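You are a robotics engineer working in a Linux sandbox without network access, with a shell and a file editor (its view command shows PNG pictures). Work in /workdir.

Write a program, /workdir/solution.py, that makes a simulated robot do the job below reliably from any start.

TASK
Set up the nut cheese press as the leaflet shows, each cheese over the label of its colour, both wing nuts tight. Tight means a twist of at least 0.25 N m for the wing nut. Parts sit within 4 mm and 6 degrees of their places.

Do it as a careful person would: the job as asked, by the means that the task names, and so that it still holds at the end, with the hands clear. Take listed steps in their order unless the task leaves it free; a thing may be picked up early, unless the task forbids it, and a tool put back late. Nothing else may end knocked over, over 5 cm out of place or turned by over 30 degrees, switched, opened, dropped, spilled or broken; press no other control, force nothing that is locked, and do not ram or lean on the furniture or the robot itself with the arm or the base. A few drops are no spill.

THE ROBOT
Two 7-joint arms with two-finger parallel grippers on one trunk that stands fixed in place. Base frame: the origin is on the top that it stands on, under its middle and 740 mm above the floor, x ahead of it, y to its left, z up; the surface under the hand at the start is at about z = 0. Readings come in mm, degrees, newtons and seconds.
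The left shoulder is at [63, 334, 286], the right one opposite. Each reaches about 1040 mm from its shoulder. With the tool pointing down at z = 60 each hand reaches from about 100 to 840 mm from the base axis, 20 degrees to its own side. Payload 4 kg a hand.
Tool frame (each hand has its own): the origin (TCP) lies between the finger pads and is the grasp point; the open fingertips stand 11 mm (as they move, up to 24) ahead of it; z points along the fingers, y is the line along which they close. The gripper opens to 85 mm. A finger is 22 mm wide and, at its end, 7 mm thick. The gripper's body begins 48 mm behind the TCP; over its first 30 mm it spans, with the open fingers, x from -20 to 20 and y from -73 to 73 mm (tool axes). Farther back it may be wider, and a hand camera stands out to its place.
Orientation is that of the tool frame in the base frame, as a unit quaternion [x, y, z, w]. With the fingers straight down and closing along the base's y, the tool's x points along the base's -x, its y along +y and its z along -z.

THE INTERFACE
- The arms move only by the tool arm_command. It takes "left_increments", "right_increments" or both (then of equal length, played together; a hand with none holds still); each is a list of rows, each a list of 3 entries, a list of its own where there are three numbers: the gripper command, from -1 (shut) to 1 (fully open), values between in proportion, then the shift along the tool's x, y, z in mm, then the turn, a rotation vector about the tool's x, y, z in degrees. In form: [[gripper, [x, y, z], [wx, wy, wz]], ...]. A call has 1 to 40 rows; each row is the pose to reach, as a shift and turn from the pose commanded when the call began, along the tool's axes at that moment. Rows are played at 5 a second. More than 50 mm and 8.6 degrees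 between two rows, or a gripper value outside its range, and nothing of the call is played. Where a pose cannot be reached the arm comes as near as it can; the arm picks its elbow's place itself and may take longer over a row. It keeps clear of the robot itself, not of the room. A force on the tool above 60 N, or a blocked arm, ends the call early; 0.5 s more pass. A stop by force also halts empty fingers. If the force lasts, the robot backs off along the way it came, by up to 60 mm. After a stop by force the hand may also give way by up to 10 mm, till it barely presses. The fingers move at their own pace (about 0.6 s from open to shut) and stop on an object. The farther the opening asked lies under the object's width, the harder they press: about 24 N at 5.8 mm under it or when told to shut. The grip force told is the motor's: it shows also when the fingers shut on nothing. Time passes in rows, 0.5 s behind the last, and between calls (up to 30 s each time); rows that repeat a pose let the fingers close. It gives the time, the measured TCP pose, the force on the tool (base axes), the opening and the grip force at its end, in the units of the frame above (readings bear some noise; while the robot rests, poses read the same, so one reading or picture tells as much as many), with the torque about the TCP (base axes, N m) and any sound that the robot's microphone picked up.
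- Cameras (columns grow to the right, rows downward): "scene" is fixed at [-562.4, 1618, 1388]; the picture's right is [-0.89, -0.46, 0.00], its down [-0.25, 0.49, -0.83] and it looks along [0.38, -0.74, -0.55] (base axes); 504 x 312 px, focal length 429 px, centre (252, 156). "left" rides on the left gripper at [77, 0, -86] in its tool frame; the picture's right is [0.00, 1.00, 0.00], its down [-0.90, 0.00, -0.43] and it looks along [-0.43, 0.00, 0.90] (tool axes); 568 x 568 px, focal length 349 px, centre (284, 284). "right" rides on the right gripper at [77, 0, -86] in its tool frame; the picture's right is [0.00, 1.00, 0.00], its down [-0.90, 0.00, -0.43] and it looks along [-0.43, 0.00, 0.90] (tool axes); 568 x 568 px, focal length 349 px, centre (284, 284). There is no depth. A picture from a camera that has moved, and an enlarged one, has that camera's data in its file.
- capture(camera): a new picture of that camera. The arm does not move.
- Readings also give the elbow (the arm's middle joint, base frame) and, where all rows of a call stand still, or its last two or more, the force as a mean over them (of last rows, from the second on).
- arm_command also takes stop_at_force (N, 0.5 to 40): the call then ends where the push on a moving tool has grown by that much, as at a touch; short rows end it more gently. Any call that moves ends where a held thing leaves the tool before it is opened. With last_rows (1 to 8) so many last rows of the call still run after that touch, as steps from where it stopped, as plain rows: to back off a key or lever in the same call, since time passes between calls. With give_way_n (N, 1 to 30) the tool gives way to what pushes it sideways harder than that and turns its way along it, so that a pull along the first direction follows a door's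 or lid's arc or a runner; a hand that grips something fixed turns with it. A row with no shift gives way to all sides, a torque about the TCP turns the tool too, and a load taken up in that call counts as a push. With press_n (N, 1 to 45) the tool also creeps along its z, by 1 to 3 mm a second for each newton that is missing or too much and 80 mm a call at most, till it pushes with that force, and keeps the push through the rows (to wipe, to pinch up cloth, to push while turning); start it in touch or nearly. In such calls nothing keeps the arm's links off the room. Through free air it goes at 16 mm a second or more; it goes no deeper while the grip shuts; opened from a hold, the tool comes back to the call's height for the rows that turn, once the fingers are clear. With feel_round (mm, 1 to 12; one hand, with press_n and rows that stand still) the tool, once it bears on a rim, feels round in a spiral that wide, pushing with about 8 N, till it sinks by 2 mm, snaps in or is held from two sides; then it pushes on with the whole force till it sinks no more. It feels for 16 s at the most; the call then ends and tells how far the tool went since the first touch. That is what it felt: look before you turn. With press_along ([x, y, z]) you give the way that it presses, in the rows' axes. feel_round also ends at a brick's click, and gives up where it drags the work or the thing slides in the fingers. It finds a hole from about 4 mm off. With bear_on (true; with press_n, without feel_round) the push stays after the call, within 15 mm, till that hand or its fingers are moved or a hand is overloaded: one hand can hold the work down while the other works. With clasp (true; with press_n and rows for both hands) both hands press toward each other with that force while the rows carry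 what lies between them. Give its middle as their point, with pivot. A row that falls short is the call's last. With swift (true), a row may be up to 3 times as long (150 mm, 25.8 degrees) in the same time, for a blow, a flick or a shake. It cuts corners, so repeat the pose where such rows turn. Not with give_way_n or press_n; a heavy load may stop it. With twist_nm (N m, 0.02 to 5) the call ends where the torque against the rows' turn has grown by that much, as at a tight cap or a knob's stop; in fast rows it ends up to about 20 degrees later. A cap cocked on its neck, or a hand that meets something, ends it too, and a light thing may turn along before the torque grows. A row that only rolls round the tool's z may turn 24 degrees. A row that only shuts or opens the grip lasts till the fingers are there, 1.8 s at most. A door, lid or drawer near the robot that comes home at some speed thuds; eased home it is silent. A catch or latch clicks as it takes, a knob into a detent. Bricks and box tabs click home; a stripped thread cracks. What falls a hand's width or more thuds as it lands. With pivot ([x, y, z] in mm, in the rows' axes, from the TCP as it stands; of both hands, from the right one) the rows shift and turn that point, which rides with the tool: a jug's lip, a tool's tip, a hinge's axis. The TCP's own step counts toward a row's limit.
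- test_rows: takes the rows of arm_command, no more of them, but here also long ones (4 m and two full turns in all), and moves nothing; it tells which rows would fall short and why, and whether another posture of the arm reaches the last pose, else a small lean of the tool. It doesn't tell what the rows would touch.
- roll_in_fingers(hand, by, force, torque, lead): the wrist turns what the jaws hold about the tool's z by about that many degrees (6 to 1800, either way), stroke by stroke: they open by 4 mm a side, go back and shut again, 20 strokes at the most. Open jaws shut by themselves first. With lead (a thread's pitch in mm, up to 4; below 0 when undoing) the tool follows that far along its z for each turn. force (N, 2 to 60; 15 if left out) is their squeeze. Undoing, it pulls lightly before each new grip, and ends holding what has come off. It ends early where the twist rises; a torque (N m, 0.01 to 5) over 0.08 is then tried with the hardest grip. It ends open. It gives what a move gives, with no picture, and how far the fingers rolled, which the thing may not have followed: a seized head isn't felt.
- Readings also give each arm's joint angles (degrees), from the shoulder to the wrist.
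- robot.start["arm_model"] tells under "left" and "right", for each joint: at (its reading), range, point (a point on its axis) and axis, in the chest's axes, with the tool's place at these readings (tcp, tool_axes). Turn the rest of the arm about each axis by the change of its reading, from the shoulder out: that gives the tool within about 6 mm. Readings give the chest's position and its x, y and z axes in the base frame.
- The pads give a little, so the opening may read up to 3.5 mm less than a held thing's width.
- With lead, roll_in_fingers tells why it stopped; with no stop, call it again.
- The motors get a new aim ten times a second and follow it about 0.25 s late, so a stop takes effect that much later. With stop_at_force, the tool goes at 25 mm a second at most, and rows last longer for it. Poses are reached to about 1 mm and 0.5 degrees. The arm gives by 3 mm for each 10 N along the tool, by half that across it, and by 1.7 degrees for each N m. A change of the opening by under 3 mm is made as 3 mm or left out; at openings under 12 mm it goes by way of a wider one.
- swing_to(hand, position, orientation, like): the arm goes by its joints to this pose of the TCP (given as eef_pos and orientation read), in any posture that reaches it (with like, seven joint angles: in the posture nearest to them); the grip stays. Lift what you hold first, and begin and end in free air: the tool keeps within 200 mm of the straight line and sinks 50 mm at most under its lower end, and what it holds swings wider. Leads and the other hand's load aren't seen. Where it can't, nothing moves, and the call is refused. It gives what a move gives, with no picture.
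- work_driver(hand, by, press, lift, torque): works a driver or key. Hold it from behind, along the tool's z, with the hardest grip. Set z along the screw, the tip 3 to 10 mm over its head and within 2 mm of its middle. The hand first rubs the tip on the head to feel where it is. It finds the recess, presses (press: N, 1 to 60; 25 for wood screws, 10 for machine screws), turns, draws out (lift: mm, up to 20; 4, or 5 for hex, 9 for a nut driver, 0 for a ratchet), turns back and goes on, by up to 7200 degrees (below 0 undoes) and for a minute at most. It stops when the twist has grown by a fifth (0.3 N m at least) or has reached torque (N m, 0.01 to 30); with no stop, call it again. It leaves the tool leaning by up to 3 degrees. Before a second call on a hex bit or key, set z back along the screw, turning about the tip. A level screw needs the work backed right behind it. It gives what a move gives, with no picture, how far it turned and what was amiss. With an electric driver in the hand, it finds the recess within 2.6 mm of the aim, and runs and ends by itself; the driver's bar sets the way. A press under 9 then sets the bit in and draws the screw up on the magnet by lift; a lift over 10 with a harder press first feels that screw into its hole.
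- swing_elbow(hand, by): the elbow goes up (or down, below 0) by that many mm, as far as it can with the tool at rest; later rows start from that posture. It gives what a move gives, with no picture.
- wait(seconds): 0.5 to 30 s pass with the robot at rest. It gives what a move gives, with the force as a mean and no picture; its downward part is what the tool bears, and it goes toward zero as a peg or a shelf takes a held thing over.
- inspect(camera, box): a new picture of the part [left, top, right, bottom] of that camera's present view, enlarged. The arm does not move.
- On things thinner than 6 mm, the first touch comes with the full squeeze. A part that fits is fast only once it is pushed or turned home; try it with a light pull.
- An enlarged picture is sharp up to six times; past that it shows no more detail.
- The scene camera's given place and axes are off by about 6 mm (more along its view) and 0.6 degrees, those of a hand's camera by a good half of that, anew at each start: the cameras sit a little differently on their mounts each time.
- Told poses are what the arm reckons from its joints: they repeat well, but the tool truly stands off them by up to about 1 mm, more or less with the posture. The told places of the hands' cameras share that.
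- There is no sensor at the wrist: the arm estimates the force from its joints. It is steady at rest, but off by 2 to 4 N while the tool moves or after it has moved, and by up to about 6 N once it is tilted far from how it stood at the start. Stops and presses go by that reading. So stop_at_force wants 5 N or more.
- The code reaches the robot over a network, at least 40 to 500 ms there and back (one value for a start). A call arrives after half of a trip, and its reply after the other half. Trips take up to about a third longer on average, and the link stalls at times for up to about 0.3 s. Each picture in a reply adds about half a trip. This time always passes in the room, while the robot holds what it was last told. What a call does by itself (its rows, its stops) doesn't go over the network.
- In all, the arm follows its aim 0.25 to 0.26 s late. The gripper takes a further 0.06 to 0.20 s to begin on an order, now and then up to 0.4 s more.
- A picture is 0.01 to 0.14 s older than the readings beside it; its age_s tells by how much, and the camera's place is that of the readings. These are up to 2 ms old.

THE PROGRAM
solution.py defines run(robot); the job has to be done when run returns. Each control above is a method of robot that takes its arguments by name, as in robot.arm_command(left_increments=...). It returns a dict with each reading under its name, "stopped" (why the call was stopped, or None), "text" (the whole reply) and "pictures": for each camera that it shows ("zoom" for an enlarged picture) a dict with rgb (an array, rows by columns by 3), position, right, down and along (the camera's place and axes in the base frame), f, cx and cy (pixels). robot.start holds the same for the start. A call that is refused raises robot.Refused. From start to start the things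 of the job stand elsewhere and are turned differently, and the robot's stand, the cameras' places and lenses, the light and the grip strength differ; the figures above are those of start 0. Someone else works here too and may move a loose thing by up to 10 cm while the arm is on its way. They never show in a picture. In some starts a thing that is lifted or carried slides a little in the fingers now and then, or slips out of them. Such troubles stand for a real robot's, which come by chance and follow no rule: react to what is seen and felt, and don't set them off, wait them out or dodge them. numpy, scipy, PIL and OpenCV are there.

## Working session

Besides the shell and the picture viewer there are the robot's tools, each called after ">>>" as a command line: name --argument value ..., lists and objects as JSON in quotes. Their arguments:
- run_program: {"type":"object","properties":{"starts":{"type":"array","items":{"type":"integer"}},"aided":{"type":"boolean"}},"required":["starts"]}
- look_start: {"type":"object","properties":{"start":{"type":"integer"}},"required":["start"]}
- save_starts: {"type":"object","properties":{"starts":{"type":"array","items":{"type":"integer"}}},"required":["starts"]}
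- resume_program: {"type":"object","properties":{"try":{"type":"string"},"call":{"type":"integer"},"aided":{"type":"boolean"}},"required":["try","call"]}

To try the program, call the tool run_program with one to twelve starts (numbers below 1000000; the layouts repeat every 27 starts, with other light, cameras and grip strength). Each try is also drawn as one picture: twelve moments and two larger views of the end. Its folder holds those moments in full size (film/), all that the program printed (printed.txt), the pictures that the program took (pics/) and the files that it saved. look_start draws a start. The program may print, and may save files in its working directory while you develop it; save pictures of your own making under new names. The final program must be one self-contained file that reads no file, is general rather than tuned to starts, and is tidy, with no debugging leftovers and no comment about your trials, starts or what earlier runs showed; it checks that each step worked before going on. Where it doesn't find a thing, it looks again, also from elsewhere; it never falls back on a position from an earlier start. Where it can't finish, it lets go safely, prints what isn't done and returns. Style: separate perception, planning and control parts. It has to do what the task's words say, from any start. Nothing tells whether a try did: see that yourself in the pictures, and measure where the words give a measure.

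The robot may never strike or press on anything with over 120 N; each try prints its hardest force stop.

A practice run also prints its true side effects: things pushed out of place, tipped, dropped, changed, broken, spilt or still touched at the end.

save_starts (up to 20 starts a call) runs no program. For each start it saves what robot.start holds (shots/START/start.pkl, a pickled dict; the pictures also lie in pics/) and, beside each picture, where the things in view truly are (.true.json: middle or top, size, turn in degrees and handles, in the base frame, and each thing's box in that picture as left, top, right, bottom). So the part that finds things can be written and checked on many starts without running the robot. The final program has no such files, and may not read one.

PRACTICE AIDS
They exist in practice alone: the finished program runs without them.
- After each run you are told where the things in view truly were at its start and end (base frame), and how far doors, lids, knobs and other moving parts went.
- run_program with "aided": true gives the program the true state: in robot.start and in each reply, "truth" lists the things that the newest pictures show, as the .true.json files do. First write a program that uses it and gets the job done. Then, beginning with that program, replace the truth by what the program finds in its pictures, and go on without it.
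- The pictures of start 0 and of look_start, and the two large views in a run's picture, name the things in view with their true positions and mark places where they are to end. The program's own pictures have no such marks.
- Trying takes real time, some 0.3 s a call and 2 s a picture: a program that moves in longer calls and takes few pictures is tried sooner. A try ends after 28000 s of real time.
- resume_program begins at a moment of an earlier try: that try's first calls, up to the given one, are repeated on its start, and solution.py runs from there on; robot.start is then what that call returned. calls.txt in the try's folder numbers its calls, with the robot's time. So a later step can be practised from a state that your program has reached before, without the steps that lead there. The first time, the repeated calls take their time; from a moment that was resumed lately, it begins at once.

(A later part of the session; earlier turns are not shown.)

```bash
cd /workdir; python3 -c "
import json,glob,pickle
for s in range(40):
    seen={}
    for c in ('scene','left','right'):
        d=json.load(open(f'shots/{s}/pics/000_{c}.true.json'))
        for t in d['things']:
            seen[(t['name'],tuple(t['centre']))]=t
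    st=pickle.load(open(f'shots/{s}/start.pkl','rb'))
    print('---',s,len(seen),st['left_eef_pos'],st['right_eef_pos'],st['pictures']['scene']['position'],st['pictures']['scene']['f'], st['pictures']['left']['f'], st['pictures']['left']['rgb'].shape, st['chest position'])
    if s>=27: continue
    for (n,c),t in sorted(seen.items()):
        if any(k in n for k in ('bar','spring','slab','wing','pan','herb','papr')) or not any(k in n for k in('mould','plate','cheese','plunger')):
            print('     ',n,t['centre'],t['yaw'],t['tilt'],t['foot_top_z'], t['size'] if 'wing' in n else '')
"
```

```text
--- 0 16 [376.3, -13.4, 251.9] [478.1, -552.4, 264.9] [-562.4 1618.  1388. ] 428.6 349.3 (568, 568, 3) [0.1, 0.0, 285.9]
      drip pan [451.0, 273.0, 13.0] -89.0 0 [4.0, 22.0] 
      herb nut cheese [270.0, -235.0, 16.0] -90.0 0 [4.0, 28.0] 
      paprika nut cheese [270.0, -320.0, 16.0] -90.0 0 [4.0, 28.0] 
      press bar [536.0, -415.0, 14.0] 90.0 26 [0.0, 28.0] 
      press slab [382.0, -23.0, 78.0] -97.0 0 [0.0, 156.0] 
      press spring [496.0, -100.0, 15.0] -166.0 0 [0.0, 30.0] 
--- 1 16 [376.2, -21.0, 260.3] [429.7, -617.4, 253.4] [ -95.2  -99.5 1115.3] 428.6 349.3 (568, 568, 3) [-0.2, -0.1, 285.8]
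      drip pan [444.0, 309.0, 13.0] -85.0 0 [4.0, 22.0] 
      herb nut cheese [270.0, -235.0, 16.0] -90.0 0 [4.0, 28.0] 
      paprika nut cheese [270.0, -320.0, 16.0] -90.0 0 [4.0, 28.0] 
      press bar [480.0, -320.0, 24.0] -90.0 0 [16.0, 32.0] 
      press slab [345.0, -20.0, 78.0] -90.0 0 [0.0, 156.0] 
      press spring [449.0, -111.0, 15.0] -116.0 0 [0.0, 30.0] 
--- 2 16 [542.9, -17.2, 325.3] [422.4, -463.3, 297.7] [  34.1  -18.6 1090.9] 428.6 349.3 (568, 568, 3) [-0.1, -0.1, 286.0]
      drip pan [447.0, 284.0, 13.0] -90.0 0 [4.0, 22.0] 
      herb nut cheese [270.0, -235.0, 16.0] -90.0 0 [4.0, 28.0] 
      paprika nut cheese [270.0, -320.0, 16.0] -90.0 0 [4.0, 28.0] 
      press bar [480.0, -320.0, 24.0] -90.0 0 [16.0, 32.0] 
      press slab [383.0, -27.0, 78.0] -84.0 0 [0.0, 156.0] 
      press spring [418.0, -215.0, 19.0] -90.0 0 [4.0, 34.0] 
--- 3 16 [452.4, -82.5, 309.0] [430.3, -530.9, 269.8] [-176.1  480.4  880.2] 344.5 349.3 (568, 568, 3) [-0.0, -0.2, 285.7]
      drip pan [455.0, 280.0, 13.0] -90.0 0 [4.0, 22.0] 
      herb nut cheese [269.0, -247.0, 16.0] -92.0 0 [4.0, 28.0] 
      paprika nut cheese [267.0, -332.0, 16.0] -92.0 0 [4.0, 28.0] 
      press bar [483.0, -410.0, 24.0] 101.0 2 [11.0, 37.0] 
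      press slab [345.0, -20.0, 78.0] -90.0 0 [0.0, 156.0] 
      press spring [474.0, -81.0, 15.0] -143.0 0 [0.0, 30.0] 
--- 4 16 [453.1, -81.6, 280.2] [436.1, -451.1, 259.6] [-943.4 1291.9 1516.8] 428.6 349.3 (568, 568, 3) [-0.1, -0.2, 285.9]
      drip pan [442.0, 282.0, 13.0] -93.0 0 [4.0, 22.0] 
      herb nut cheese [270.0, -236.0, 16.0] -91.0 0 [4.0, 28.0] 
      paprika nut cheese [269.0, -321.0, 16.0] -91.0 0 [4.0, 28.0] 
      press bar [507.0, -454.0, 21.0] -110.0 0 [13.0, 29.0] 
      press slab [345.0, -20.0, 78.0] -90.0 0 [0.0, 156.0] 
      press spring [492.0, -77.0, 15.0] 27.0 0 [0.0, 30.0] 
--- 5 16 [538.3, -72.7, 325.4] [455.6, -572.9, 336.0] [ -65.7 -144.6 1107.6] 383.1 349.3 (568, 568, 3) [-0.1, 0.1, 285.8]
      drip pan [432.0, 289.0, 13.0] -87.0 0 [4.0, 22.0] 
      herb nut cheese [269.0, -243.0, 16.0] -92.0 0 [4.0, 28.0] 
      paprika nut cheese [265.0, -328.0, 16.0] -92.0 0 [4.0, 28.0] 
      press bar [475.0, -337.0, 24.0] -92.0 0 [16.0, 32.0] 
      press slab [352.0, -22.0, 78.0] -92.0 0 [0.0, 156.0] 
      press spring [456.0, -77.0, 15.0] -168.0 0 [0.0, 30.0] 
--- 6 16 [374.4, -35.2, 267.1] [452.3, -535.4, 343.8] [ -60.6 -210.7 1089.4] 347.4 349.3 (568, 568, 3) [0.0, 0.2, 285.9]
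      drip pan [449.0, 299.0, 13.0] -93.0 0 [4.0, 22.0] 
      herb nut cheese [270.0, -235.0, 16.0] -90.0 0 [4.0, 28.0] 
      paprika nut cheese [270.0, -320.0, 16.0] -90.0 0 [4.0, 28.0] 
      press bar [459.0, -353.0, 24.0] -90.0 0 [16.0, 32.0] 
      press slab [361.0, -18.0, 78.0] -94.0 0 [0.0, 156.0] 
      press spring [479.0, 114.0, 15.0] 166.0 0 [0.0, 30.0] 
--- 7 16 [373.1, -47.2, 266.3] [425.8, -460.5, 253.4] [ -71.5 -131.1 1058.2] 373.6 349.3 (568, 568, 3) [-0.3, -0.1, 285.9]
      drip pan [445.0, 294.0, 13.0] -87.0 0 [4.0, 22.0] 
      herb nut cheese [270.0, -235.0, 16.0] -90.0 0 [4.0, 28.0] 
      paprika nut cheese [270.0, -320.0, 16.0] -90.0 0 [4.0, 28.0] 
      press bar [480.0, -320.0, 24.0] -90.0 0 [16.0, 32.0] 
      press slab [345.0, -20.0, 78.0] -90.0 0 [0.0, 156.0] 
      press spring [500.0, -108.0, 15.0] 31.0 0 [0.0, 30.0] 
--- 8 16 [543.3, -6.4, 316.5] [417.3, -433.9, 281.1] [-194.9  613.4  693.6] 377.6 349.3 (568, 568, 3) [0.0, -0.2, 285.9]
      drip pan [449.0, 289.0, 13.0] -87.0 0 [4.0, 22.0] 
      herb nut cheese [265.0, -237.0, 16.0] -90.0 0 [4.0, 28.0] 
      paprika nut cheese [265.0, -322.0, 16.0] -90.0 0 [4.0, 28.0] 
      press bar [475.0, -321.0, 24.0] -90.0 0 [16.0, 32.0] 
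      press slab [345.0, -20.0, 78.0] -90.0 0 [0.0, 156.0] 
      press spring [413.0, -271.0, 19.0] -90.0 0 [4.0, 34.0] 
      press spring [477.0, -56.0, 15.0] 39.0 0 [0.0, 30.0] 
--- 9 16 [543.3, -17.2, 299.8] [394.3, -487.7, 310.2] [ -48.3 -149.9 1110.4] 361.7 349.3 (568, 568, 3) [0.2, 0.1, 285.8]
      drip pan [433.0, 274.0, 13.0] -89.0 0 [4.0, 22.0] 
      herb nut cheese [266.0, -240.0, 16.0] -89.0 0 [4.0, 28.0] 
      paprika nut cheese [268.0, -325.0, 16.0] -89.0 0 [4.0, 28.0] 
      press bar [507.0, -380.0, 24.0] 69.0 11 [3.0, 44.0] 
      press slab [349.0, -15.0, 78.0] -90.0 0 [0.0, 156.0] 
      press spring [485.0, -59.0, 15.0] -44.0 0 [0.0, 30.0] 
--- 10 16 [540.6, -57.6, 309.7] [409.5, -587.8, 328.7] [-917.2 1112.   553.8] 428.6 349.3 (568, 568, 3) [-0.0, -0.0, 285.6]
      drip pan [454.0, 305.0, 13.0] -89.0 0 [4.0, 22.0] 
      herb nut cheese [270.0, -235.0, 16.0] -90.0 0 [4.0, 28.0] 
      paprika nut cheese [270.0, -320.0, 16.0] -90.0 0 [4.0, 28.0] 
      press bar [480.0, -320.0, 24.0] -90.0 0 [16.0, 32.0] 
      press slab [373.0, -34.0, 78.0] -89.0 0 [0.0, 156.0] 
      press spring [490.0, 38.0, 15.0] -109.0 0 [0.0, 30.0] 
--- 11 16 [541.3, -45.6, 309.1] [438.2, -582.1, 320.6] [-456.9  759.3  881.4] 428.6 349.3 (568, 568, 3) [-0.2, 0.0, 285.8]
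      drip pan [436.0, 292.0, 13.0] -92.0 0 [4.0, 22.0] 
      herb nut cheese [270.0, -235.0, 16.0] -90.0 0 [4.0, 28.0] 
      paprika nut cheese [270.0, -320.0, 16.0] -90.0 0 [4.0, 28.0] 
      press bar [517.0, -382.0, 22.0] 73.0 11 [4.0, 40.0] 
      press slab [347.0, -20.0, 78.0] -91.0 0 [0.0, 156.0] 
      press spring [418.0, -270.0, 19.0] -90.0 0 [4.0, 34.0] 
      press spring [445.0, 38.0, 15.0] -23.0 0 [0.0, 30.0] 
--- 12 16 [538.9, -69.4, 312.0] [443.7, -484.0, 268.7] [-661.2 1051.3 1067.2] 428.6 349.3 (568, 568, 3) [0.0, -0.1, 285.9]
      drip pan [450.0, 302.0, 13.0] -89.0 0 [4.0, 22.0] 
      herb nut cheese [270.0, -235.0, 16.0] -90.0 0 [4.0, 28.0] 
      paprika nut cheese [270.0, -320.0, 16.0] -90.0 0 [4.0, 28.0] 
      press bar [480.0, -320.0, 24.0] -90.0 0 [16.0, 32.0] 
      press slab [361.0, -12.0, 78.0] -88.0 0 [0.0, 156.0] 
      press spring [456.0, 47.0, 15.0] 155.0 0 [0.0, 30.0] 
--- 13 16 [375.4, -29.8, 252.2] [472.4, -554.5, 289.5] [  65.2 -177.  1131.4] 366.0 349.3 (568, 568, 3) [-0.0, 0.1, 285.9]
      drip pan [442.0, 285.0, 13.0] -92.0 0 [4.0, 22.0] 
      herb nut cheese [270.0, -235.0, 16.0] -90.0 0 [4.0, 28.0] 
      paprika nut cheese [270.0, -320.0, 16.0] -90.0 0 [4.0, 28.0] 
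      press bar [466.0, -357.0, 24.0] 88.0 0 [16.0, 32.0] 
      press slab [356.0, -16.0, 78.0] -88.0 0 [0.0, 156.0] 
      press spring [418.0, -215.0, 19.0] -90.0 0 [4.0, 34.0] 
--- 14 16 [540.3, -52.0, 293.2] [451.6, -531.9, 249.5] [ -85.1  -87.8 1069.2] 428.6 349.3 (568, 568, 3) [0.0, -0.0, 285.6]
      drip pan [453.0, 300.0, 13.0] -89.0 0 [4.0, 22.0] 
      herb nut cheese [270.0, -235.0, 16.0] -90.0 0 [4.0, 28.0] 
      paprika nut cheese [270.0, -320.0, 16.0] -90.0 0 [4.0, 28.0] 
      press bar [480.0, -320.0, 24.0] -90.0 0 [16.0, 32.0] 
      press slab [345.0, -20.0, 78.0] -90.0 0 [0.0, 156.0] 
      press spring [461.0, -43.0, 15.0] 132.0 0 [0.0, 30.0] 
--- 15 16 [535.6, -91.6, 258.0] [454.7, -599.5, 283.0] [  80.9 -121.8 1146.6] 428.6 349.3 (568, 568, 3) [0.0, 0.1, 285.9]
      drip pan [455.0, 280.0, 13.0] -90.0 0 [4.0, 22.0] 
      herb nut cheese [270.0, -235.0, 16.0] -90.0 0 [4.0, 28.0] 
      paprika nut cheese [270.0, -320.0, 16.0] -90.0 0 [4.0, 28.0] 
      press bar [480.0, -320.0, 24.0] -90.0 0 [16.0, 32.0] 
      press slab [345.0, -20.0, 78.0] -90.0 0 [0.0, 156.0] 
      press spring [433.0, -93.0, 15.0] 101.0 0 [0.0, 30.0] 
--- 16 16 [376.3, -11.5, 264.5] [475.2, -572.4, 260.8] [ -91.3 -120.1 1104.9] 394.7 349.3 (568, 568, 3) [-0.0, -0.0, 285.8]
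      drip pan [450.0, 322.0, 13.0] -89.0 0 [4.0, 22.0] 
      herb nut cheese [270.0, -235.0, 16.0] -90.0 0 [4.0, 28.0] 
      paprika nut cheese [270.0, -320.0, 16.0] -90.0 0 [4.0, 28.0] 
      press bar [481.0, -287.0, 24.0] -96.0 0 [16.0, 32.0] 
      press slab [375.0, -20.0, 78.0] -90.0 0 [0.0, 156.0] 
      press spring [490.0, 93.0, 15.0] -150.0 0 [0.0, 30.0] 
--- 17 16 [540.1, -62.2, 326.1] [385.0, -587.2, 255.7] [-95.    3.3 800.1] 197.9 349.3 (568, 568, 3) [-0.1, 0.0, 285.8]
      drip pan [443.0, 289.0, 13.0] -88.0 0 [4.0, 22.0] 
      herb nut cheese [267.0, -241.0, 16.0] -90.0 0 [4.0, 28.0] 
      paprika nut cheese [267.0, -326.0, 16.0] -90.0 0 [4.0, 28.0] 
      press bar [477.0, -327.0, 24.0] -90.0 0 [16.0, 32.0] 
      press slab [345.0, -20.0, 78.0] -90.0 0 [0.0, 156.0] 
      press spring [456.0, -31.0, 15.0] 44.0 0 [0.0, 30.0] 
--- 18 16 [543.1, -19.6, 290.3] [486.0, -597.3, 275.8] [-640.7  916.7 1273.8] 428.6 349.3 (568, 568, 3) [-0.1, 0.1, 285.7]
      drip pan [446.0, 305.0, 13.0] -87.0 0 [4.0, 22.0] 
      herb nut cheese [270.0, -235.0, 16.0] -90.0 0 [4.0, 28.0] 
      paprika nut cheese [270.0, -320.0, 16.0] -90.0 0 [4.0, 28.0] 
      press bar [478.0, -253.0, 24.0] 88.0 2 [11.0, 37.0] 
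      press slab [351.0, -15.0, 78.0] -92.0 0 [0.0, 156.0] 
      press spring [418.0, -270.0, 19.0] -90.0 0 [4.0, 34.0] 
      press spring [443.0, -80.0, 15.0] 174.0 0 [0.0, 30.0] 
--- 19 16 [371.9, -58.3, 224.7] [418.1, -500.3, 282.7] [-28.4 590.9 917.2] 325.5 349.3 (568, 568, 3) [0.1, -0.1, 285.7]
      drip pan [438.0, 323.0, 13.0] -88.0 0 [4.0, 22.0] 
      herb nut cheese [270.0, -235.0, 16.0] -90.0 0 [4.0, 28.0] 
      paprika nut cheese [270.0, -320.0, 16.0] -90.0 0 [4.0, 28.0] 
      press bar [489.0, -468.0, 20.0] 74.0 5 [0.0, 40.0] 
      press slab [380.0, -14.0, 78.0] -87.0 0 [0.0, 156.0] 
      press spring [503.0, -77.0, 15.0] 9.0 0 [0.0, 30.0] 
--- 20 16 [543.4, -5.7, 317.1] [443.4, -486.6, 286.7] [-666.7  982.3 1226. ] 428.6 349.3 (568, 568, 3) [0.1, -0.0, 285.7]
      drip pan [432.0, 297.0, 13.0] -88.0 0 [4.0, 22.0] 
      herb nut cheese [270.0, -235.0, 16.0] -90.0 0 [4.0, 28.0] 
      paprika nut cheese [270.0, -320.0, 16.0] -90.0 0 [4.0, 28.0] 
      press bar [541.0, -369.0, 8.0] 88.0 0 [0.0, 16.0] 
      press slab [357.0, -9.0, 78.0] -88.0 0 [0.0, 156.0] 
      press spring [418.0, -270.0, 19.0] -90.0 0 [4.0, 34.0] 
      press spring [500.0, 2.0, 15.0] 113.0 0 [0.0, 30.0] 
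--- 21 16 [376.6, -5.8, 275.2] [419.1, -431.8, 312.2] [-145.4  844.4 1049.9] 428.6 349.3 (568, 568, 3) [0.1, -0.2, 285.8]
      drip pan [449.0, 287.0, 13.0] -88.0 0 [4.0, 22.0] 
      herb nut cheese [270.0, -235.0, 16.0] -90.0 0 [4.0, 28.0] 
      paprika nut cheese [270.0, -320.0, 16.0] -90.0 0 [4.0, 28.0] 
      press bar [480.0, -320.0, 24.0] -90.0 0 [16.0, 32.0] 
      press slab [392.0, -21.0, 78.0] -79.0 0 [0.0, 156.0] 
      press spring [505.0, -65.0, 15.0] 79.0 0 [0.0, 30.0] 
--- 22 16 [536.3, -86.3, 301.0] [422.7, -622.6, 276.7] [-303.5  793.9  996.5] 428.6 349.3 (568, 568, 3) [-0.0, -0.1, 285.7]
      drip pan [451.0, 296.0, 13.0] -90.0 0 [4.0, 22.0] 
      herb nut cheese [270.0, -235.0, 16.0] -90.0 0 [4.0, 28.0] 
      paprika nut cheese [270.0, -320.0, 16.0] -90.0 0 [4.0, 28.0] 
      press bar [493.0, -363.0, 24.0] 95.0 0 [16.0, 32.0] 
      press slab [370.0, -16.0, 78.0] -94.0 0 [0.0, 156.0] 
      press spring [466.0, 37.0, 15.0] 103.0 0 [0.0, 30.0] 
--- 23 16 [373.9, -39.6, 266.1] [411.4, -473.2, 279.9] [ 35.9 823.  462.1] 394.6 349.3 (568, 568, 3) [-0.1, 0.0, 285.8]
      drip pan [455.0, 280.0, 13.0] -90.0 0 [4.0, 22.0] 
      herb nut cheese [267.0, -235.0, 16.0] -91.0 0 [4.0, 28.0] 
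      paprika nut cheese [266.0, -320.0, 16.0] -91.0 0 [4.0, 28.0] 
      press bar [476.0, -323.0, 24.0] -91.0 0 [16.0, 32.0] 
      press slab [381.0, -14.0, 78.0] -95.0 0 [0.0, 156.0] 
      press spring [492.0, -114.0, 15.0] 120.0 0 [0.0, 30.0] 
--- 24 16 [371.9, -56.4, 348.4] [421.1, -463.7, 290.0] [-26.3 829.3 372.1] 413.5 349.3 (568, 568, 3) [0.1, -0.1, 285.9]
      drip pan [445.0, 303.0, 13.0] -86.0 0 [4.0, 22.0] 
      herb nut cheese [270.0, -235.0, 16.0] -90.0 0 [4.0, 28.0] 
      paprika nut cheese [270.0, -320.0, 16.0] -90.0 0 [4.0, 28.0] 
      press bar [460.0, -242.0, 23.0] 91.0 2 [10.0, 37.0] 
      press slab [345.0, -20.0, 78.0] -90.0 0 [0.0, 156.0] 
      press spring [510.0, -142.0, 15.0] -68.0 0 [0.0, 30.0] 
--- 25 16 [535.1, -93.1, 253.5] [416.2, -626.9, 309.8] [-416.9 1227.2 1105.4] 428.6 349.3 (568, 568, 3) [0.2, -0.0, 285.9]
      drip pan [442.0, 304.0, 13.0] -95.0 0 [4.0, 22.0] 
      herb nut cheese [270.0, -235.0, 16.0] -90.0 0 [4.0, 28.0] 
      paprika nut cheese [270.0, -320.0, 16.0] -90.0 0 [4.0, 28.0] 
      press bar [472.0, -386.0, 24.0] 92.0 2 [11.0, 37.0] 
      press slab [345.0, -20.0, 78.0] -90.0 0 [0.0, 156.0] 
      press spring [433.0, -70.0, 15.0] 43.0 0 [0.0, 30.0] 
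--- 26 16 [451.6, -84.4, 294.8] [402.1, -572.2, 303.1] [-457.2  683.5  979.6] 428.6 349.3 (568, 568, 3) [0.0, -0.1, 285.8]
      drip pan [436.0, 298.0, 13.0] -86.0 0 [4.0, 22.0] 
      herb nut cheese [264.0, -238.0, 16.0] -90.0 0 [4.0, 28.0] 
      paprika nut cheese [264.0, -323.0, 16.0] -90.0 0 [4.0, 28.0] 
      press bar [474.0, -323.0, 24.0] -90.0 0 [16.0, 32.0] 
      press slab [371.0, -12.0, 78.0] -84.0 0 [0.0, 156.0] 
      press spring [412.0, -273.0, 19.0] -90.0 0 [4.0, 34.0] 
      press spring [433.0, -234.0, 19.0] 16.0 0 [4.0, 34.0] 
--- 27 16 [376.4, -1.9, 247.3] [371.1, -559.2, 354.7] [ -59.1 -147.6 1120.2] 428.6 349.3 (568, 568, 3) [-0.1, 0.1, 285.9]
--- 28 16 [541.4, -36.9, 313.2] [460.0, -543.2, 330.3] [-717.   970.5 1141.8] 428.6 349.3 (568, 568, 3) [0.0, -0.2, 285.8]
--- 29 16 [542.2, -33.2, 306.8] [429.6, -618.1, 253.6] [-200.4  826.7 1005.8] 428.6 349.3 (568, 568, 3) [0.1, -0.1, 286.0]
--- 30 16 [375.4, -24.2, 260.0] [378.1, -500.5, 311.6] [ -71.  -157.6 1116.8] 377.8 349.3 (568, 568, 3) [-0.1, 0.1, 286.0]
--- 31 16 [543.1, -16.8, 324.2] [455.0, -598.4, 284.9] [-442.   861.8  838.9] 428.6 349.3 (568, 568, 3) [-0.1, 0.0, 285.7]
--- 32 16 [542.9, -22.8, 313.6] [423.0, -506.7, 316.8] [-203.4  636.1 1145. ] 393.9 349.3 (568, 568, 3) [-0.1, 0.2, 285.9]
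--- 33 16 [372.5, -52.9, 351.9] [459.5, -595.9, 254.1] [ -73.  -101.4 1110.1] 428.6 349.3 (568, 568, 3) [-0.1, -0.1, 285.7]
--- 34 16 [543.5, -10.4, 300.1] [475.4, -583.5, 260.7] [ -61.8 -113.6 1103.6] 400.5 349.3 (568, 568, 3) [-0.0, -0.0, 285.5]
--- 35 16 [373.9, -45.5, 273.9] [410.4, -533.3, 302.4] [102.5 856.4 336.9] 412.6 349.3 (568, 568, 3) [0.3, -0.2, 285.8]
--- 36 16 [375.7, -14.8, 267.5] [380.2, -571.8, 323.9] [ -69.4  811.3 1064.5] 381.8 349.3 (568, 568, 3) [0.1, 0.0, 285.9]
--- 37 16 [375.2, -33.3, 246.0] [450.4, -602.7, 265.9] [ -72.7 -186.7 1110.3] 372.5 349.3 (568, 568, 3) [0.0, -0.2, 285.7]
--- 38 16 [540.0, -61.9, 296.0] [473.0, -515.2, 305.1] [ -87.4 1197.4  516. ] 428.6 349.3 (568, 568, 3) [-0.2, -0.3, 285.7]
--- 39 16 [375.8, -11.7, 256.5] [437.1, -612.3, 324.0] [ -77.4 -143.3 1120.1] 402.6 349.3 (568, 568, 3) [0.2, 0.1, 285.9]
```

```bash
cd /workdir; mkdir -p dev; cat > dev/base.py <<'EOF'
import numpy as np, pickle
from scipy.spatial.transform import Rotation as Rot, Slerp
DOWN = Rot.from_quat([0,1,0,0])
def down(yaw=0, pitch=0, roll=0):
    return Rot.from_euler('z',yaw,degrees=True)*Rot.from_euler('y',pitch,degrees=True)*Rot.from_euler('x',roll,degrees=True)*DOWN
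class Arm:
    def __init__(s, robot, side):
        s.r=robot; s.side=side; s.sync(robot.start); s.g=min(1,robot.start[side+'_grip_width']/42.5-1)
    def sync(s, rep):
        s.p=np.array(rep[s.side+'_eef_pos'],float); s.R=Rot.from_quat(rep[s.side+'_orientation']); s.last=rep
    def rows(s,p,R,g,step=40,ang=8):
        d=s.R.inv().apply(np.array(p,float)-s.p); w=(s.R.inv()*R).as_rotvec(degrees=True)
        n=int(max(1,np.ceil(np.linalg.norm(d)/step),np.ceil(np.linalg.norm(w)/ang)))
        return [[g,list(map(float,d*k/n)),list(map(float,w*k/n))] for k in range(1,n+1)]
    def go(s,p,R=None,g=None,step=40,hold=1,**kw):
        R=s.R if R is None else R
        if g is not None: s.g=g
        rows=s.rows(p,R,s.g,step); rows+= [rows[-1]]*hold
        rep=s.r.arm_command(**{s.side+'_increments':rows},**kw)
        if rep['stopped']: s.sync(rep)
        else: s.p=np.array(p,float); s.R=R; s.last=rep
        return rep
EOF
cat dev/base.py > solution.py; cat >> solution.py <<'EOF'
def run(robot):
    L=Arm(robot,'left'); R=Arm(robot,'right')
    print(robot.start.get('truth'))
    rep=L.go([380,-20,300],down(0,-35))
    print(rep['text']); print(rep.keys()); print(rep['pictures'].keys())
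    r=robot.capture(camera='left'); print(r['text']); print(r.get('truth'))
    for box in ([84,150,284,350],[284,150,484,350],[84,300,284,500],[284,300,484,500]):
        r=robot.inspect(camera='left',box=box); print(r['text'])
    print({k:v for k,v in r['pictures']['zoom'].items() if k!='rgb'}, r['pictures']['zoom']['rgb'].shape)
    rep=L.go([300,-20,120],down(0,-30))
    r=robot.capture(camera='left')
    rep=L.go([420,280,200],down(0,0))
    r=robot.capture(camera='left'); print(r.get('truth'))
    rep=R.go([400,-320,200],down(0,0))
    r=robot.capture(camera='right'); print(r.get('truth'))
    rep=R.go([430,-320,100],down(0,0))
    r=robot.capture(camera='right'); print(r.get('truth'))
EOF
```

```text
(no output)
```

>>> run_program --starts '[1]' --aided true

```text
start 1: the program ran to its end; ended at 12 s after 14 calls; force stops 0; side effects: none; picture: runs/004_start1/film.png
truly, at the start (base frame, mm): press slab middle [345.0, -20.0, 78.0], turned -90.0 degrees; drip pan middle [444.0, 309.0, 13.0], turned -85.0 degrees; drain plate middle [347.0, 386.0, 11.0], turned -85.0 degrees; cheese mould middle [260.0, 378.0, 28.0], turned -85.0 degrees; paprika nut cheese middle [270.0, -320.0, 16.0], turned -90.0 degrees; press plunger middle [348.0, -235.0, 24.0], turned -90.0 degrees; drain plate middle [354.0, 301.0, 11.0], turned -85.0 degrees; cheese mould middle [267.0, 294.0, 28.0], turned -85.0 degrees; plain nut cheese middle [270.0, -405.0, 16.0], turned -90.0 degrees; press plunger middle [348.0, -320.0, 24.0], turned -90.0 degrees; drain plate middle [361.0, 216.0, 11.0], turned -85.0 degrees; cheese mould middle [274.0, 209.0, 28.0], turned -85.0 degrees; herb nut cheese middle [270.0, -235.0, 16.0], turned -90.0 degrees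; press plunger middle [348.0, -405.0, 24.0], turned -90.0 degrees; press bar middle [480.0, -320.0, 24.0], turned -90.0 degrees; press spring middle [449.0, -111.0, 15.0], turned -116.0 degrees
truly, at the end (base frame, mm): press slab middle [345.0, -20.0, 78.0], turned -90.0 degrees; drip pan middle [444.0, 309.0, 13.0], turned -85.0 degrees; drain plate middle [347.0, 386.0, 11.0], turned -85.0 degrees; cheese mould middle [260.0, 378.0, 28.0], turned -85.0 degrees; paprika nut cheese middle [270.0, -320.0, 16.0], turned -90.0 degrees; press plunger middle [348.0, -235.0, 24.0], turned -90.0 degrees; drain plate middle [354.0, 301.0, 11.0], turned -85.0 degrees; cheese mould middle [267.0, 294.0, 28.0], turned -85.0 degrees; press plunger middle [348.0, -320.0, 24.0], turned -90.0 degrees; drain plate middle [361.0, 216.0, 11.0], turned -85.0 degrees; cheese mould middle [274.0, 209.0, 28.0], turned -85.0 degrees; herb nut cheese middle [270.0, -235.0, 16.0], turned -90.0 degrees; press plunger middle [348.0, -405.0, 24.0], turned -90.0 degrees; press bar middle [480.0, -320.0, 24.0], turned -90.0 degrees; press spring middle [449.0, -111.0, 15.0], turned -116.0 degrees; press spring middle [418.0, -270.0, 19.0], turned -90.0 degrees
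: 'press bar', 'centre': [480.0, -320.0, 24.0], 'size': [258.0, 32.0, 16.0], 'yaw': -90.0, 'tilt': 0, 'foot_top_z': [16.0, 32.0]}, {'name': 'press spring', 'centre': [449.0, -111.0, 15.0], 'size': [17.0, 17.0, 30.0], 'yaw': -116.0, 'tilt': 0, 'foot_top_z': [0.0, 30.0]}]
[{'name': 'press slab', 'centre': [345.0, -20.0, 78.0], 'size': [260.0, 104.0, 156.0], 'yaw': -90.0, 'tilt': 0, 'foot_top_z': [0.0, 156.0]}, {'name': 'drip pan', 'centre': [444.0, 309.0, 13.0], 'size': [206.0, 76.0, 18.0], 'yaw': -85.0, 'tilt': 0, 'foot_top_z': [4.0, 22.0]}, {'name': 'drain plate', 'centre': [347.0, 386.0, 11.0], 'size': [54.0, 54.0, 14.0], 'yaw': -85.0, 'tilt': 0, 'foot_top_z': [4.0, 18.0]}, {'name': 'cheese mould', 'centre': [260.0, 378.0, 28.0], 'size': [54.0, 51.0, 48.0], 'yaw': -85.0, 'tilt': 0, 'foot_top_z': [4.0, 52.0]}, {'name': 'paprika nut cheese', 'centre': [270.0, -320.0, 16.0], 'size': [44.0, 44.0, 24.0], 'yaw': -90.0, 'tilt': 0, 'foot_top_z': [4.0, 28.0]}, {'name': 'press plunger', 'centre': [348.0, -235.0, 24.0], 'size': [45.0, 45.0, 40.0], 'yaw': -90.0, 'tilt': 0, 'foot_top_z': [4.0, 44.0]}, {'name': 'drain plate', 'centre': [354.0, 301.0, 11.0], 'size': [54.0, 54.0, 14.0], 'yaw': -85.0, 'tilt': 0, 'foot_top_z': [4.0, 18.0]}, {'name': 'cheese mould', 'centre': [267.0, 294.0, 28.0], 'size': [54.0, 51.0, 48.0], 'yaw': -85.0, 'tilt': 0, 'foot_top_z': [4.0, 52.0]}, {'name': 'plain nut cheese', 'centre': [270.0, -405.0, 16.0], 'size': [44.0, 44.0, 24.0], 'yaw': -90.0, 'tilt': 0, 'foot_top_z': [4.0, 28.0]}, {'name': 'press plunger', 'centre': [348.0, -320.0, 24.0], 'size': [45.0, 45.0, 40.0], 'yaw': -90.0, 'tilt': 0, 'foot_top_z': [4.0, 44.0]}, {'name': 'drain plate', 'centre': [361.0, 216.0, 11.0], 'size': [54.0, 54.0, 14.0], 'yaw': -85.0, 'tilt': 0, 'foot_top_z': [4.0, 18.0]},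 {'name': 'cheese mould', 'centre': [274.0, 209.0, 28.0], 'size': [54.0, 51.0, 48.0], 'yaw': -85.0, 'tilt': 0, 'foot_top_z': [4.0, 52.0]}, {'name': 'herb nut cheese', 'centre': [270.0, -235.0, 16.0], 'size': [44.0, 44.0, 24.0], 'yaw': -90.0, 'tilt': 0, 'foot_top_z': [4.0, 28.0]}, {'name': 'press plunger', 'centre': [348.0, -405.0, 24.0], 'size': [45.0, 45.0, 40.0], 'yaw': -90.0, 'tilt': 0, 'foot_top_z': [4.0, 44.0]}, {'name': 'press bar', 'centre': [480.0, -320.0, 24.0], 'size': [258.0, 32.0, 16.0], 'yaw': -90.0, 'tilt': 0, 'foot_top_z': [16.0, 32.0]}, {'name': 'press spring', 'centre': [449.0, -111.0, 15.0], 'size': [17.0, 17.0, 30.0], 'yaw': -116.0, 'tilt': 0, 'foot_top_z': [0.0, 30.0]}]
```

```bash
cd /workdir; ls -R runs/004_start1; cut -c1-600 runs/004_start1/printed.txt; cat runs/004_start1/calls.txt | cut -c1-300
```

```text
runs/004_start1:
calls.txt
film
film.png
pics
printed.txt
solution.py

runs/004_start1/film:
00_0s.png
01_0s.png
02_0s.png
03_7s.png
04_7s.png
05_7s.png
06_7s.png
07_7s.png
08_7s.png
09_12s.png
10_12s.png
11_12s.png

runs/004_start1/pics:
000_left.json
000_left.png
000_right.json
000_right.png
000_scene.json
000_scene.png
002_left.json
002_left.png
003_zoom.json
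003_zoom.png
004_zoom.json
004_zoom.png
005_zoom.json
005_zoom.png
006_zoom.json
006_zoom.png
008_left.json
008_left.png
011_left.json
011_left.png
013_right.json
013_right.png
015_right.json
015_right.png
[{'name': 'press slab', 'centre': [345.0, -20.0, 78.0], 'size': [260.0, 104.0, 156.0], 'yaw': -90.0, 'tilt': 0, 'foot_top_z': [0.0, 156.0]}, {'name': 'drip pan', 'centre': [444.0, 309.0, 13.0], 'size': [206.0, 76.0, 18.0], 'yaw': -85.0, 'tilt': 0, 'foot_top_z': [4.0, 22.0]}, {'name': 'drain plate', 'centre': [347.0, 386.0, 11.0], 'size': [54.0, 54.0, 14.0], 'yaw': -85.0, 'tilt': 0, 'foot_top_z': [4.0, 18.0]}, {'name': 'cheese mould', 'centre': [260.0, 378.0, 28.0], 'size': [54.0, 51.0, 48.0], 'yaw': -85.0, 'tilt': 0, 'foot_top_z': [4.0, 52.0]}, {'name': 'paprika nut cheese', 'centre': [270.0, 
time_s: 1.8
left_eef_pos: [380.1, -20.1, 300.2]
left_orientation: [-0.003, 0.955, -0.002, 0.298]
left_force: [1.2, 1.2, 1.1]
left_ft_torque: [-0.23, 0.21, -0.12]
left_grip_width: 85.3
left_gripper_force: 0.1
left_joint angles: [68.6, 13.3, 1.4, 103.2, 39.1, 55.5, 92.0]
left_elbow: [99.8, 242.0, 695.1]
right_eef_pos: [429.7, -617.4, 253.3]
right_orientation: [0.0, 1.0, 0.0, 0.0]
right_force: [0.0, -0.2, 0.0]
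right_ft_torque: [0.02, 0.0, -0.02]
right_grip_width: 85.3
right_gripper_force: 0.0
right_joint angles: [-28.6, 24.3, 14.1, 86.0, -6.1, 70.5, -136.5]
right_elbow: [210.9, -418.8, 668.9]
left joints allow a turn about the tool's z of: [90.0, -330.0]
chest position: [-0.2, -0.1, 285.8]
chest axes: [[1.0, 0.0, 0.0], [0.0, 1.0, 0.0], [0.0, 0.0, 1.0]]
dict_keys(['stopped', 'text', 'time_s', 'left_eef_pos', 'left_orientation', 'left_force', 'left_ft_torque', 'left_grip_width', 'left_gripper_force', 'left_joint angles', 'left_elbow', 'right_eef_pos', 'right_orientation', 'right_force', 'right_ft_torque', 'right_grip_width', 'right_gripper_force', 'right_joint angles', 'right_elbow', "left joints allow a turn about the tool's z of", 'chest position', 'chest axes', 'truth', 'pictures'])
dict_keys([])
taken
[{'name': 'press slab', 'centre': [345.0, -20.0, 78.0], 'size': [260.0, 104.0, 156.0], 'yaw': -90.0, 'tilt': 0, 'foot_top_z': [0.0, 156.0]}, {'name': 'drip pan', 'centre': [444.0, 309.0, 13.0], 'size': [206.0, 76.0, 18.0], 'yaw': -85.0, 'tilt': 0, 'foot_top_z': [4.0, 22.0]}, {'name': 'drain plate', 'centre': [347.0, 386.0, 11.0], 'size': [54.0, 54.0, 14.0], 'yaw': -85.0, 'tilt': 0, 'foot_top_z': [4.0, 18.0]}, {'name': 'cheese mould', 'centre': [260.0, 378.0, 28.0], 'size': [54.0, 51.0, 48.0], 'yaw': -85.0, 'tilt': 0, 'foot_top_z': [4.0, 52.0]}, {'name': 'paprika nut cheese', 'centre': [270.0, 
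2.84 times; it has an f, cx and cy of its own
2.84 times; it has an f, cx and cy of its own
2.84 times; it has an f, cx and cy of its own
2.84 times; it has an f, cx and cy of its own
{'position': array([267.9, -20.5, 326. ]), 'right': array([-0.0051,  1.    , -0.0028]), 'down': array([0.4968, 0.0049, 0.8678]), 'along': array([ 0.8678,  0.003 , -0.4968]), 'f': 992.0, 'cx': 0.0, 'cy': -45.4, 'age_s': 0.102} (568, 568, 3)
[{'name': 'press slab', 'centre': [345.0, -20.0, 78.0], 'size': [260.0, 104.0, 156.0], 'yaw': -90.0, 'tilt': 0, 'foot_top_z': [0.0, 156.0]}, {'name': 'drip pan', 'centre': [444.0, 309.0, 13.0], 'size': [206.0, 76.0, 18.0], 'yaw': -85.0, 'tilt': 0, 'foot_top_z': [4.0, 22.0]}, {'name': 'drain plate', 'centre': [347.0, 386.0, 11.0], 'size': [54.0, 54.0, 14.0], 'yaw': -85.0, 'tilt': 0, 'foot_top_z': [4.0, 18.0]}, {'name': 'cheese mould', 'centre': [260.0, 378.0, 28.0], 'size': [54.0, 51.0, 48.0], 'yaw': -85.0, 'tilt': 0, 'foot_top_z': [4.0, 52.0]}, {'name': 'paprika nut cheese', 'centre': [270.0, 
[{'name': 'press slab', 'centre': [345.0, -20.0, 78.0], 'size': [260.0, 104.0, 156.0], 'yaw': -90.0, 'tilt': 0, 'foot_top_z': [0.0, 156.0]}, {'name': 'drip pan', 'centre': [444.0, 309.0, 13.0], 'size': [206.0, 76.0, 18.0], 'yaw': -85.0, 'tilt': 0, 'foot_top_z': [4.0, 22.0]}, {'name': 'drain plate', 'centre': [347.0, 386.0, 11.0], 'size': [54.0, 54.0, 14.0], 'yaw': -85.0, 'tilt': 0, 'foot_top_z': [4.0, 18.0]}, {'name': 'cheese mould', 'centre': [260.0, 378.0, 28.0], 'size': [54.0, 51.0, 48.0], 'yaw': -85.0, 'tilt': 0, 'foot_top_z': [4.0, 52.0]}, {'name': 'paprika nut cheese', 'centre': [270.0, 
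[{'name': 'press slab', 'centre': [345.0, -20.0, 78.0], 'size': [260.0, 104.0, 156.0], 'yaw': -90.0, 'tilt': 0, 'foot_top_z': [0.0, 156.0]}, {'name': 'drip pan', 'centre': [444.0, 309.0, 13.0], 'size': [206.0, 76.0, 18.0], 'yaw': -85.0, 'tilt': 0, 'foot_top_z': [4.0, 22.0]}, {'name': 'drain plate', 'centre': [347.0, 386.0, 11.0], 'size': [54.0, 54.0, 14.0], 'yaw': -85.0, 'tilt': 0, 'foot_top_z': [4.0, 18.0]}, {'name': 'cheese mould', 'centre': [260.0, 378.0, 28.0], 'size': [54.0, 51.0, 48.0], 'yaw': -85.0, 'tilt': 0, 'foot_top_z': [4.0, 52.0]}, {'name': 'paprika nut cheese', 'centre': [270.0, 
1 1.8 s arm_command
2 1.9 s capture
3 2.0 s inspect
4 2.1 s inspect
5 2.3 s inspect
6 2.4 s inspect
7 4.3 s arm_command
8 4.3 s capture
9 7.2 s arm_command
10 7.3 s capture
11 9.9 s arm_command
12 10.0 s capture
13 11.5 s arm_command
14 11.6 s capture
```

View /workdir/runs/004_start1/film.png

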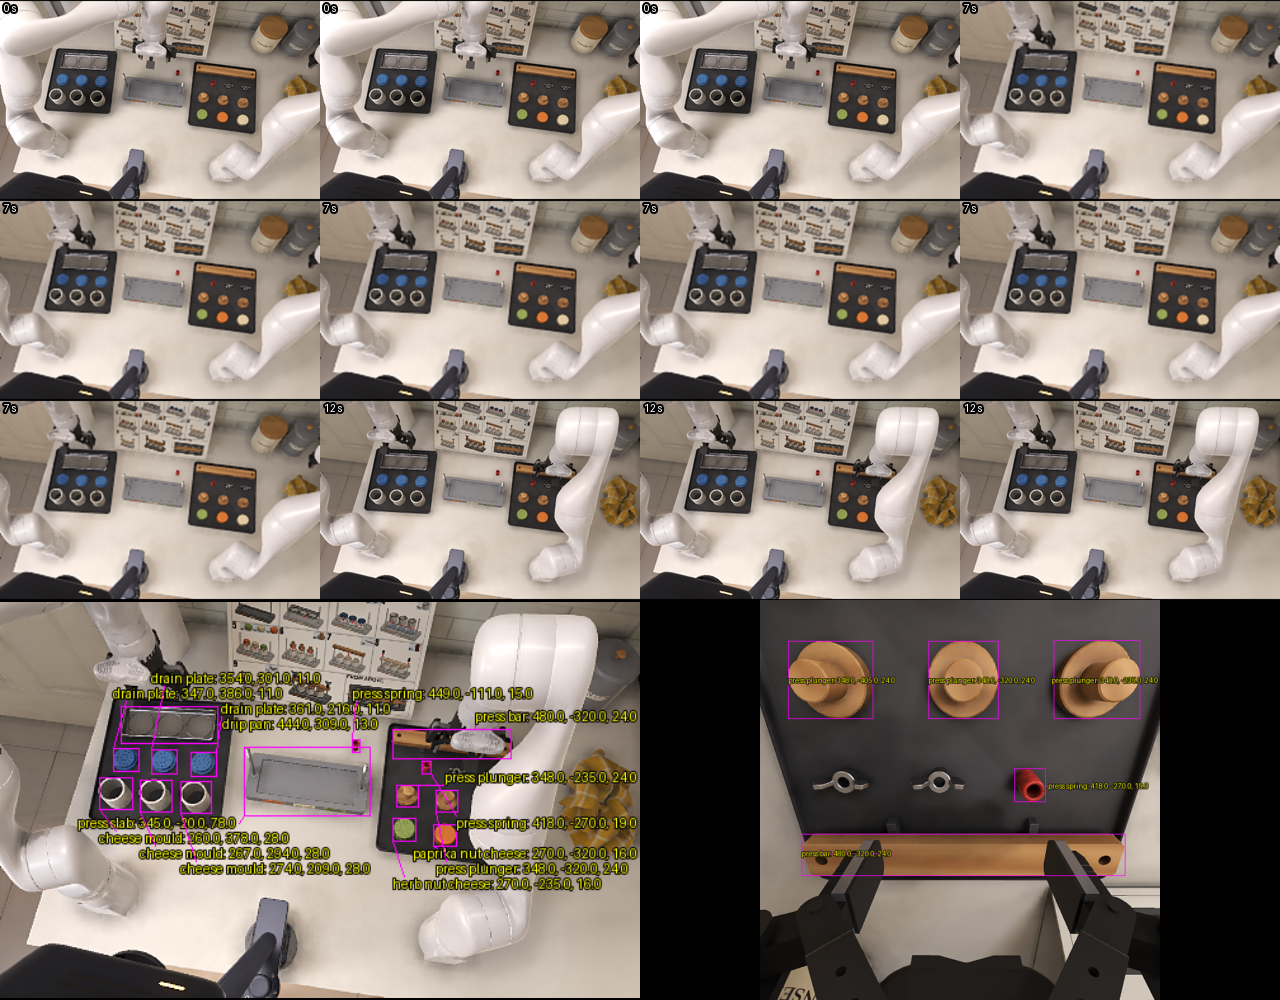

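```bash
cd /workdir; python3 -c "
from PIL import Image
p='runs/004_start1/pics/'
im=Image.open(p+'002_left.png').rotate(180).resize((1136,1136),Image.LANCZOS); im.save('pics/a.png')
W=Image.new('RGB',(1136,1136))
for i,n in enumerate((3,4,5,6)):
    W.paste(Image.open(p+f'00{n}_zoom.png'),((i%2)*568,(i//2)*568))
W.rotate(180).save('pics/b.png')
W=Image.new('RGB',(1136,1136))
for i,n in enumerate(('008_left','011_left','013_right','015_right')):
    W.paste(Image.open(p+f'{n}.png').rotate(180),((i%2)*568,(i//2)*568))
W.save('pics/c.png')
"
```

```text
(no output)
```

View /workdir/pics/b.png

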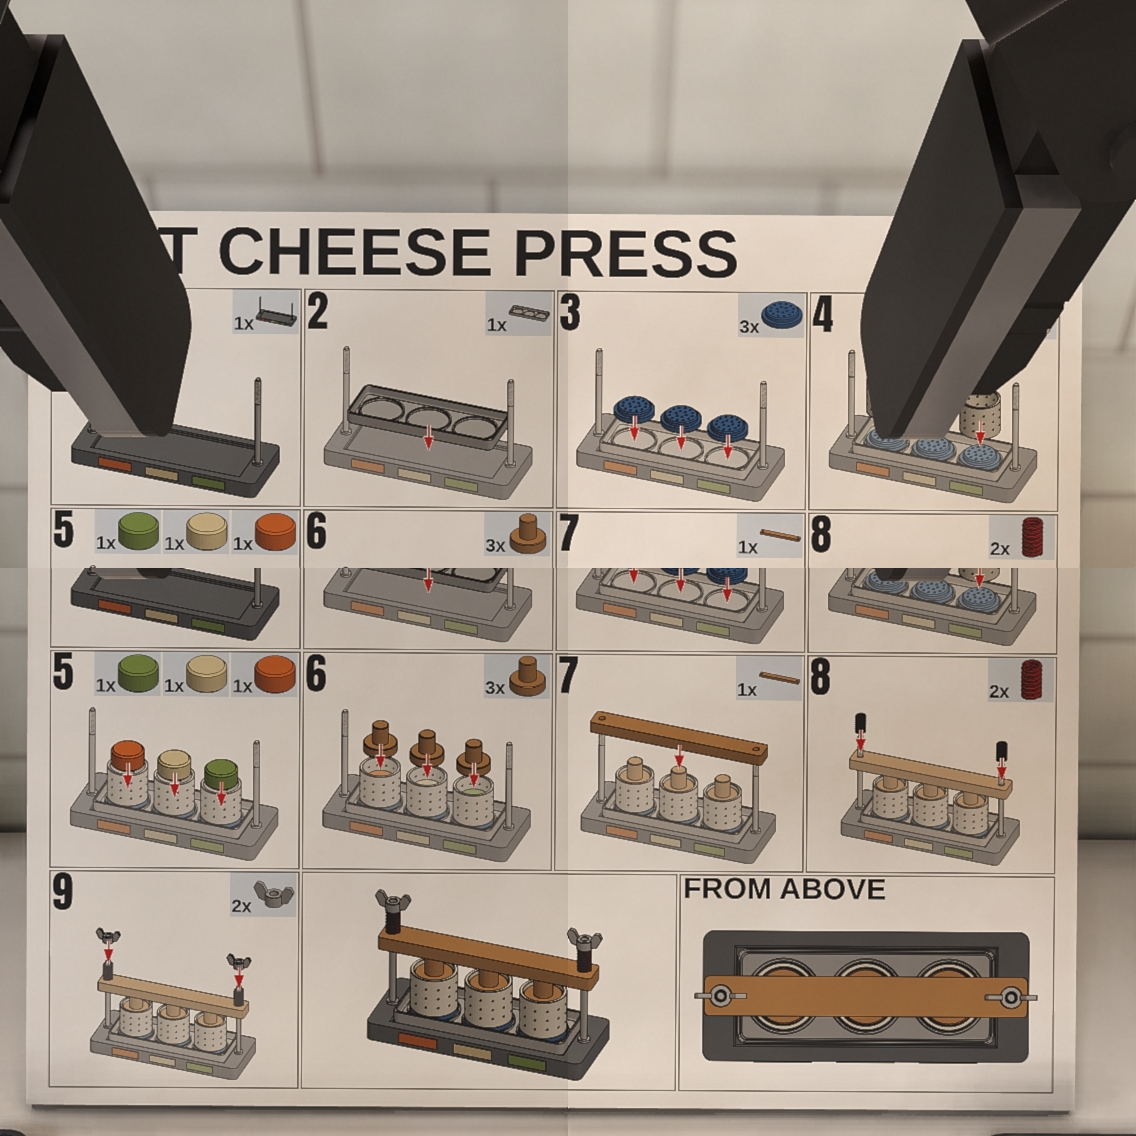

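View /workdir/pics/c.png

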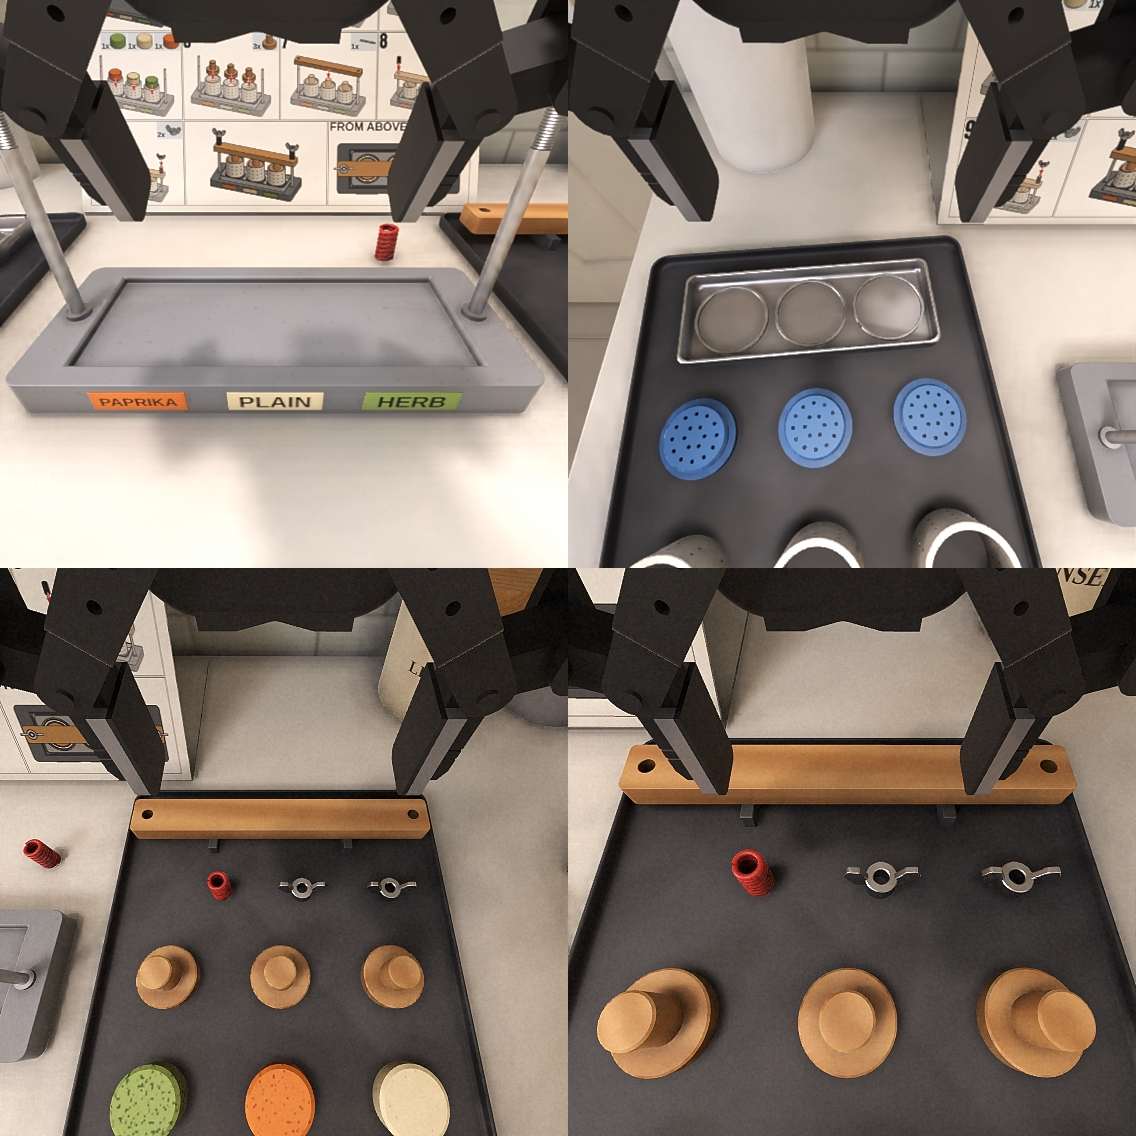

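```bash
cd /workdir; python3 -c "
from PIL import Image
import pickle
for cam in ('left','right'):
  W=Image.new('RGB',(7*250,4*250))
  for i in range(28):
    d=pickle.load(open(f'shots/{i+2}/start.pkl','rb'))
    W.paste(Image.fromarray(d['pictures'][cam]['rgb']).rotate(180).resize((250,250),Image.LANCZOS),((i%7)*250,(i//7)*250))
  W.save(f'pics/m_{cam}.png')
"
```

```text
(no output)
```

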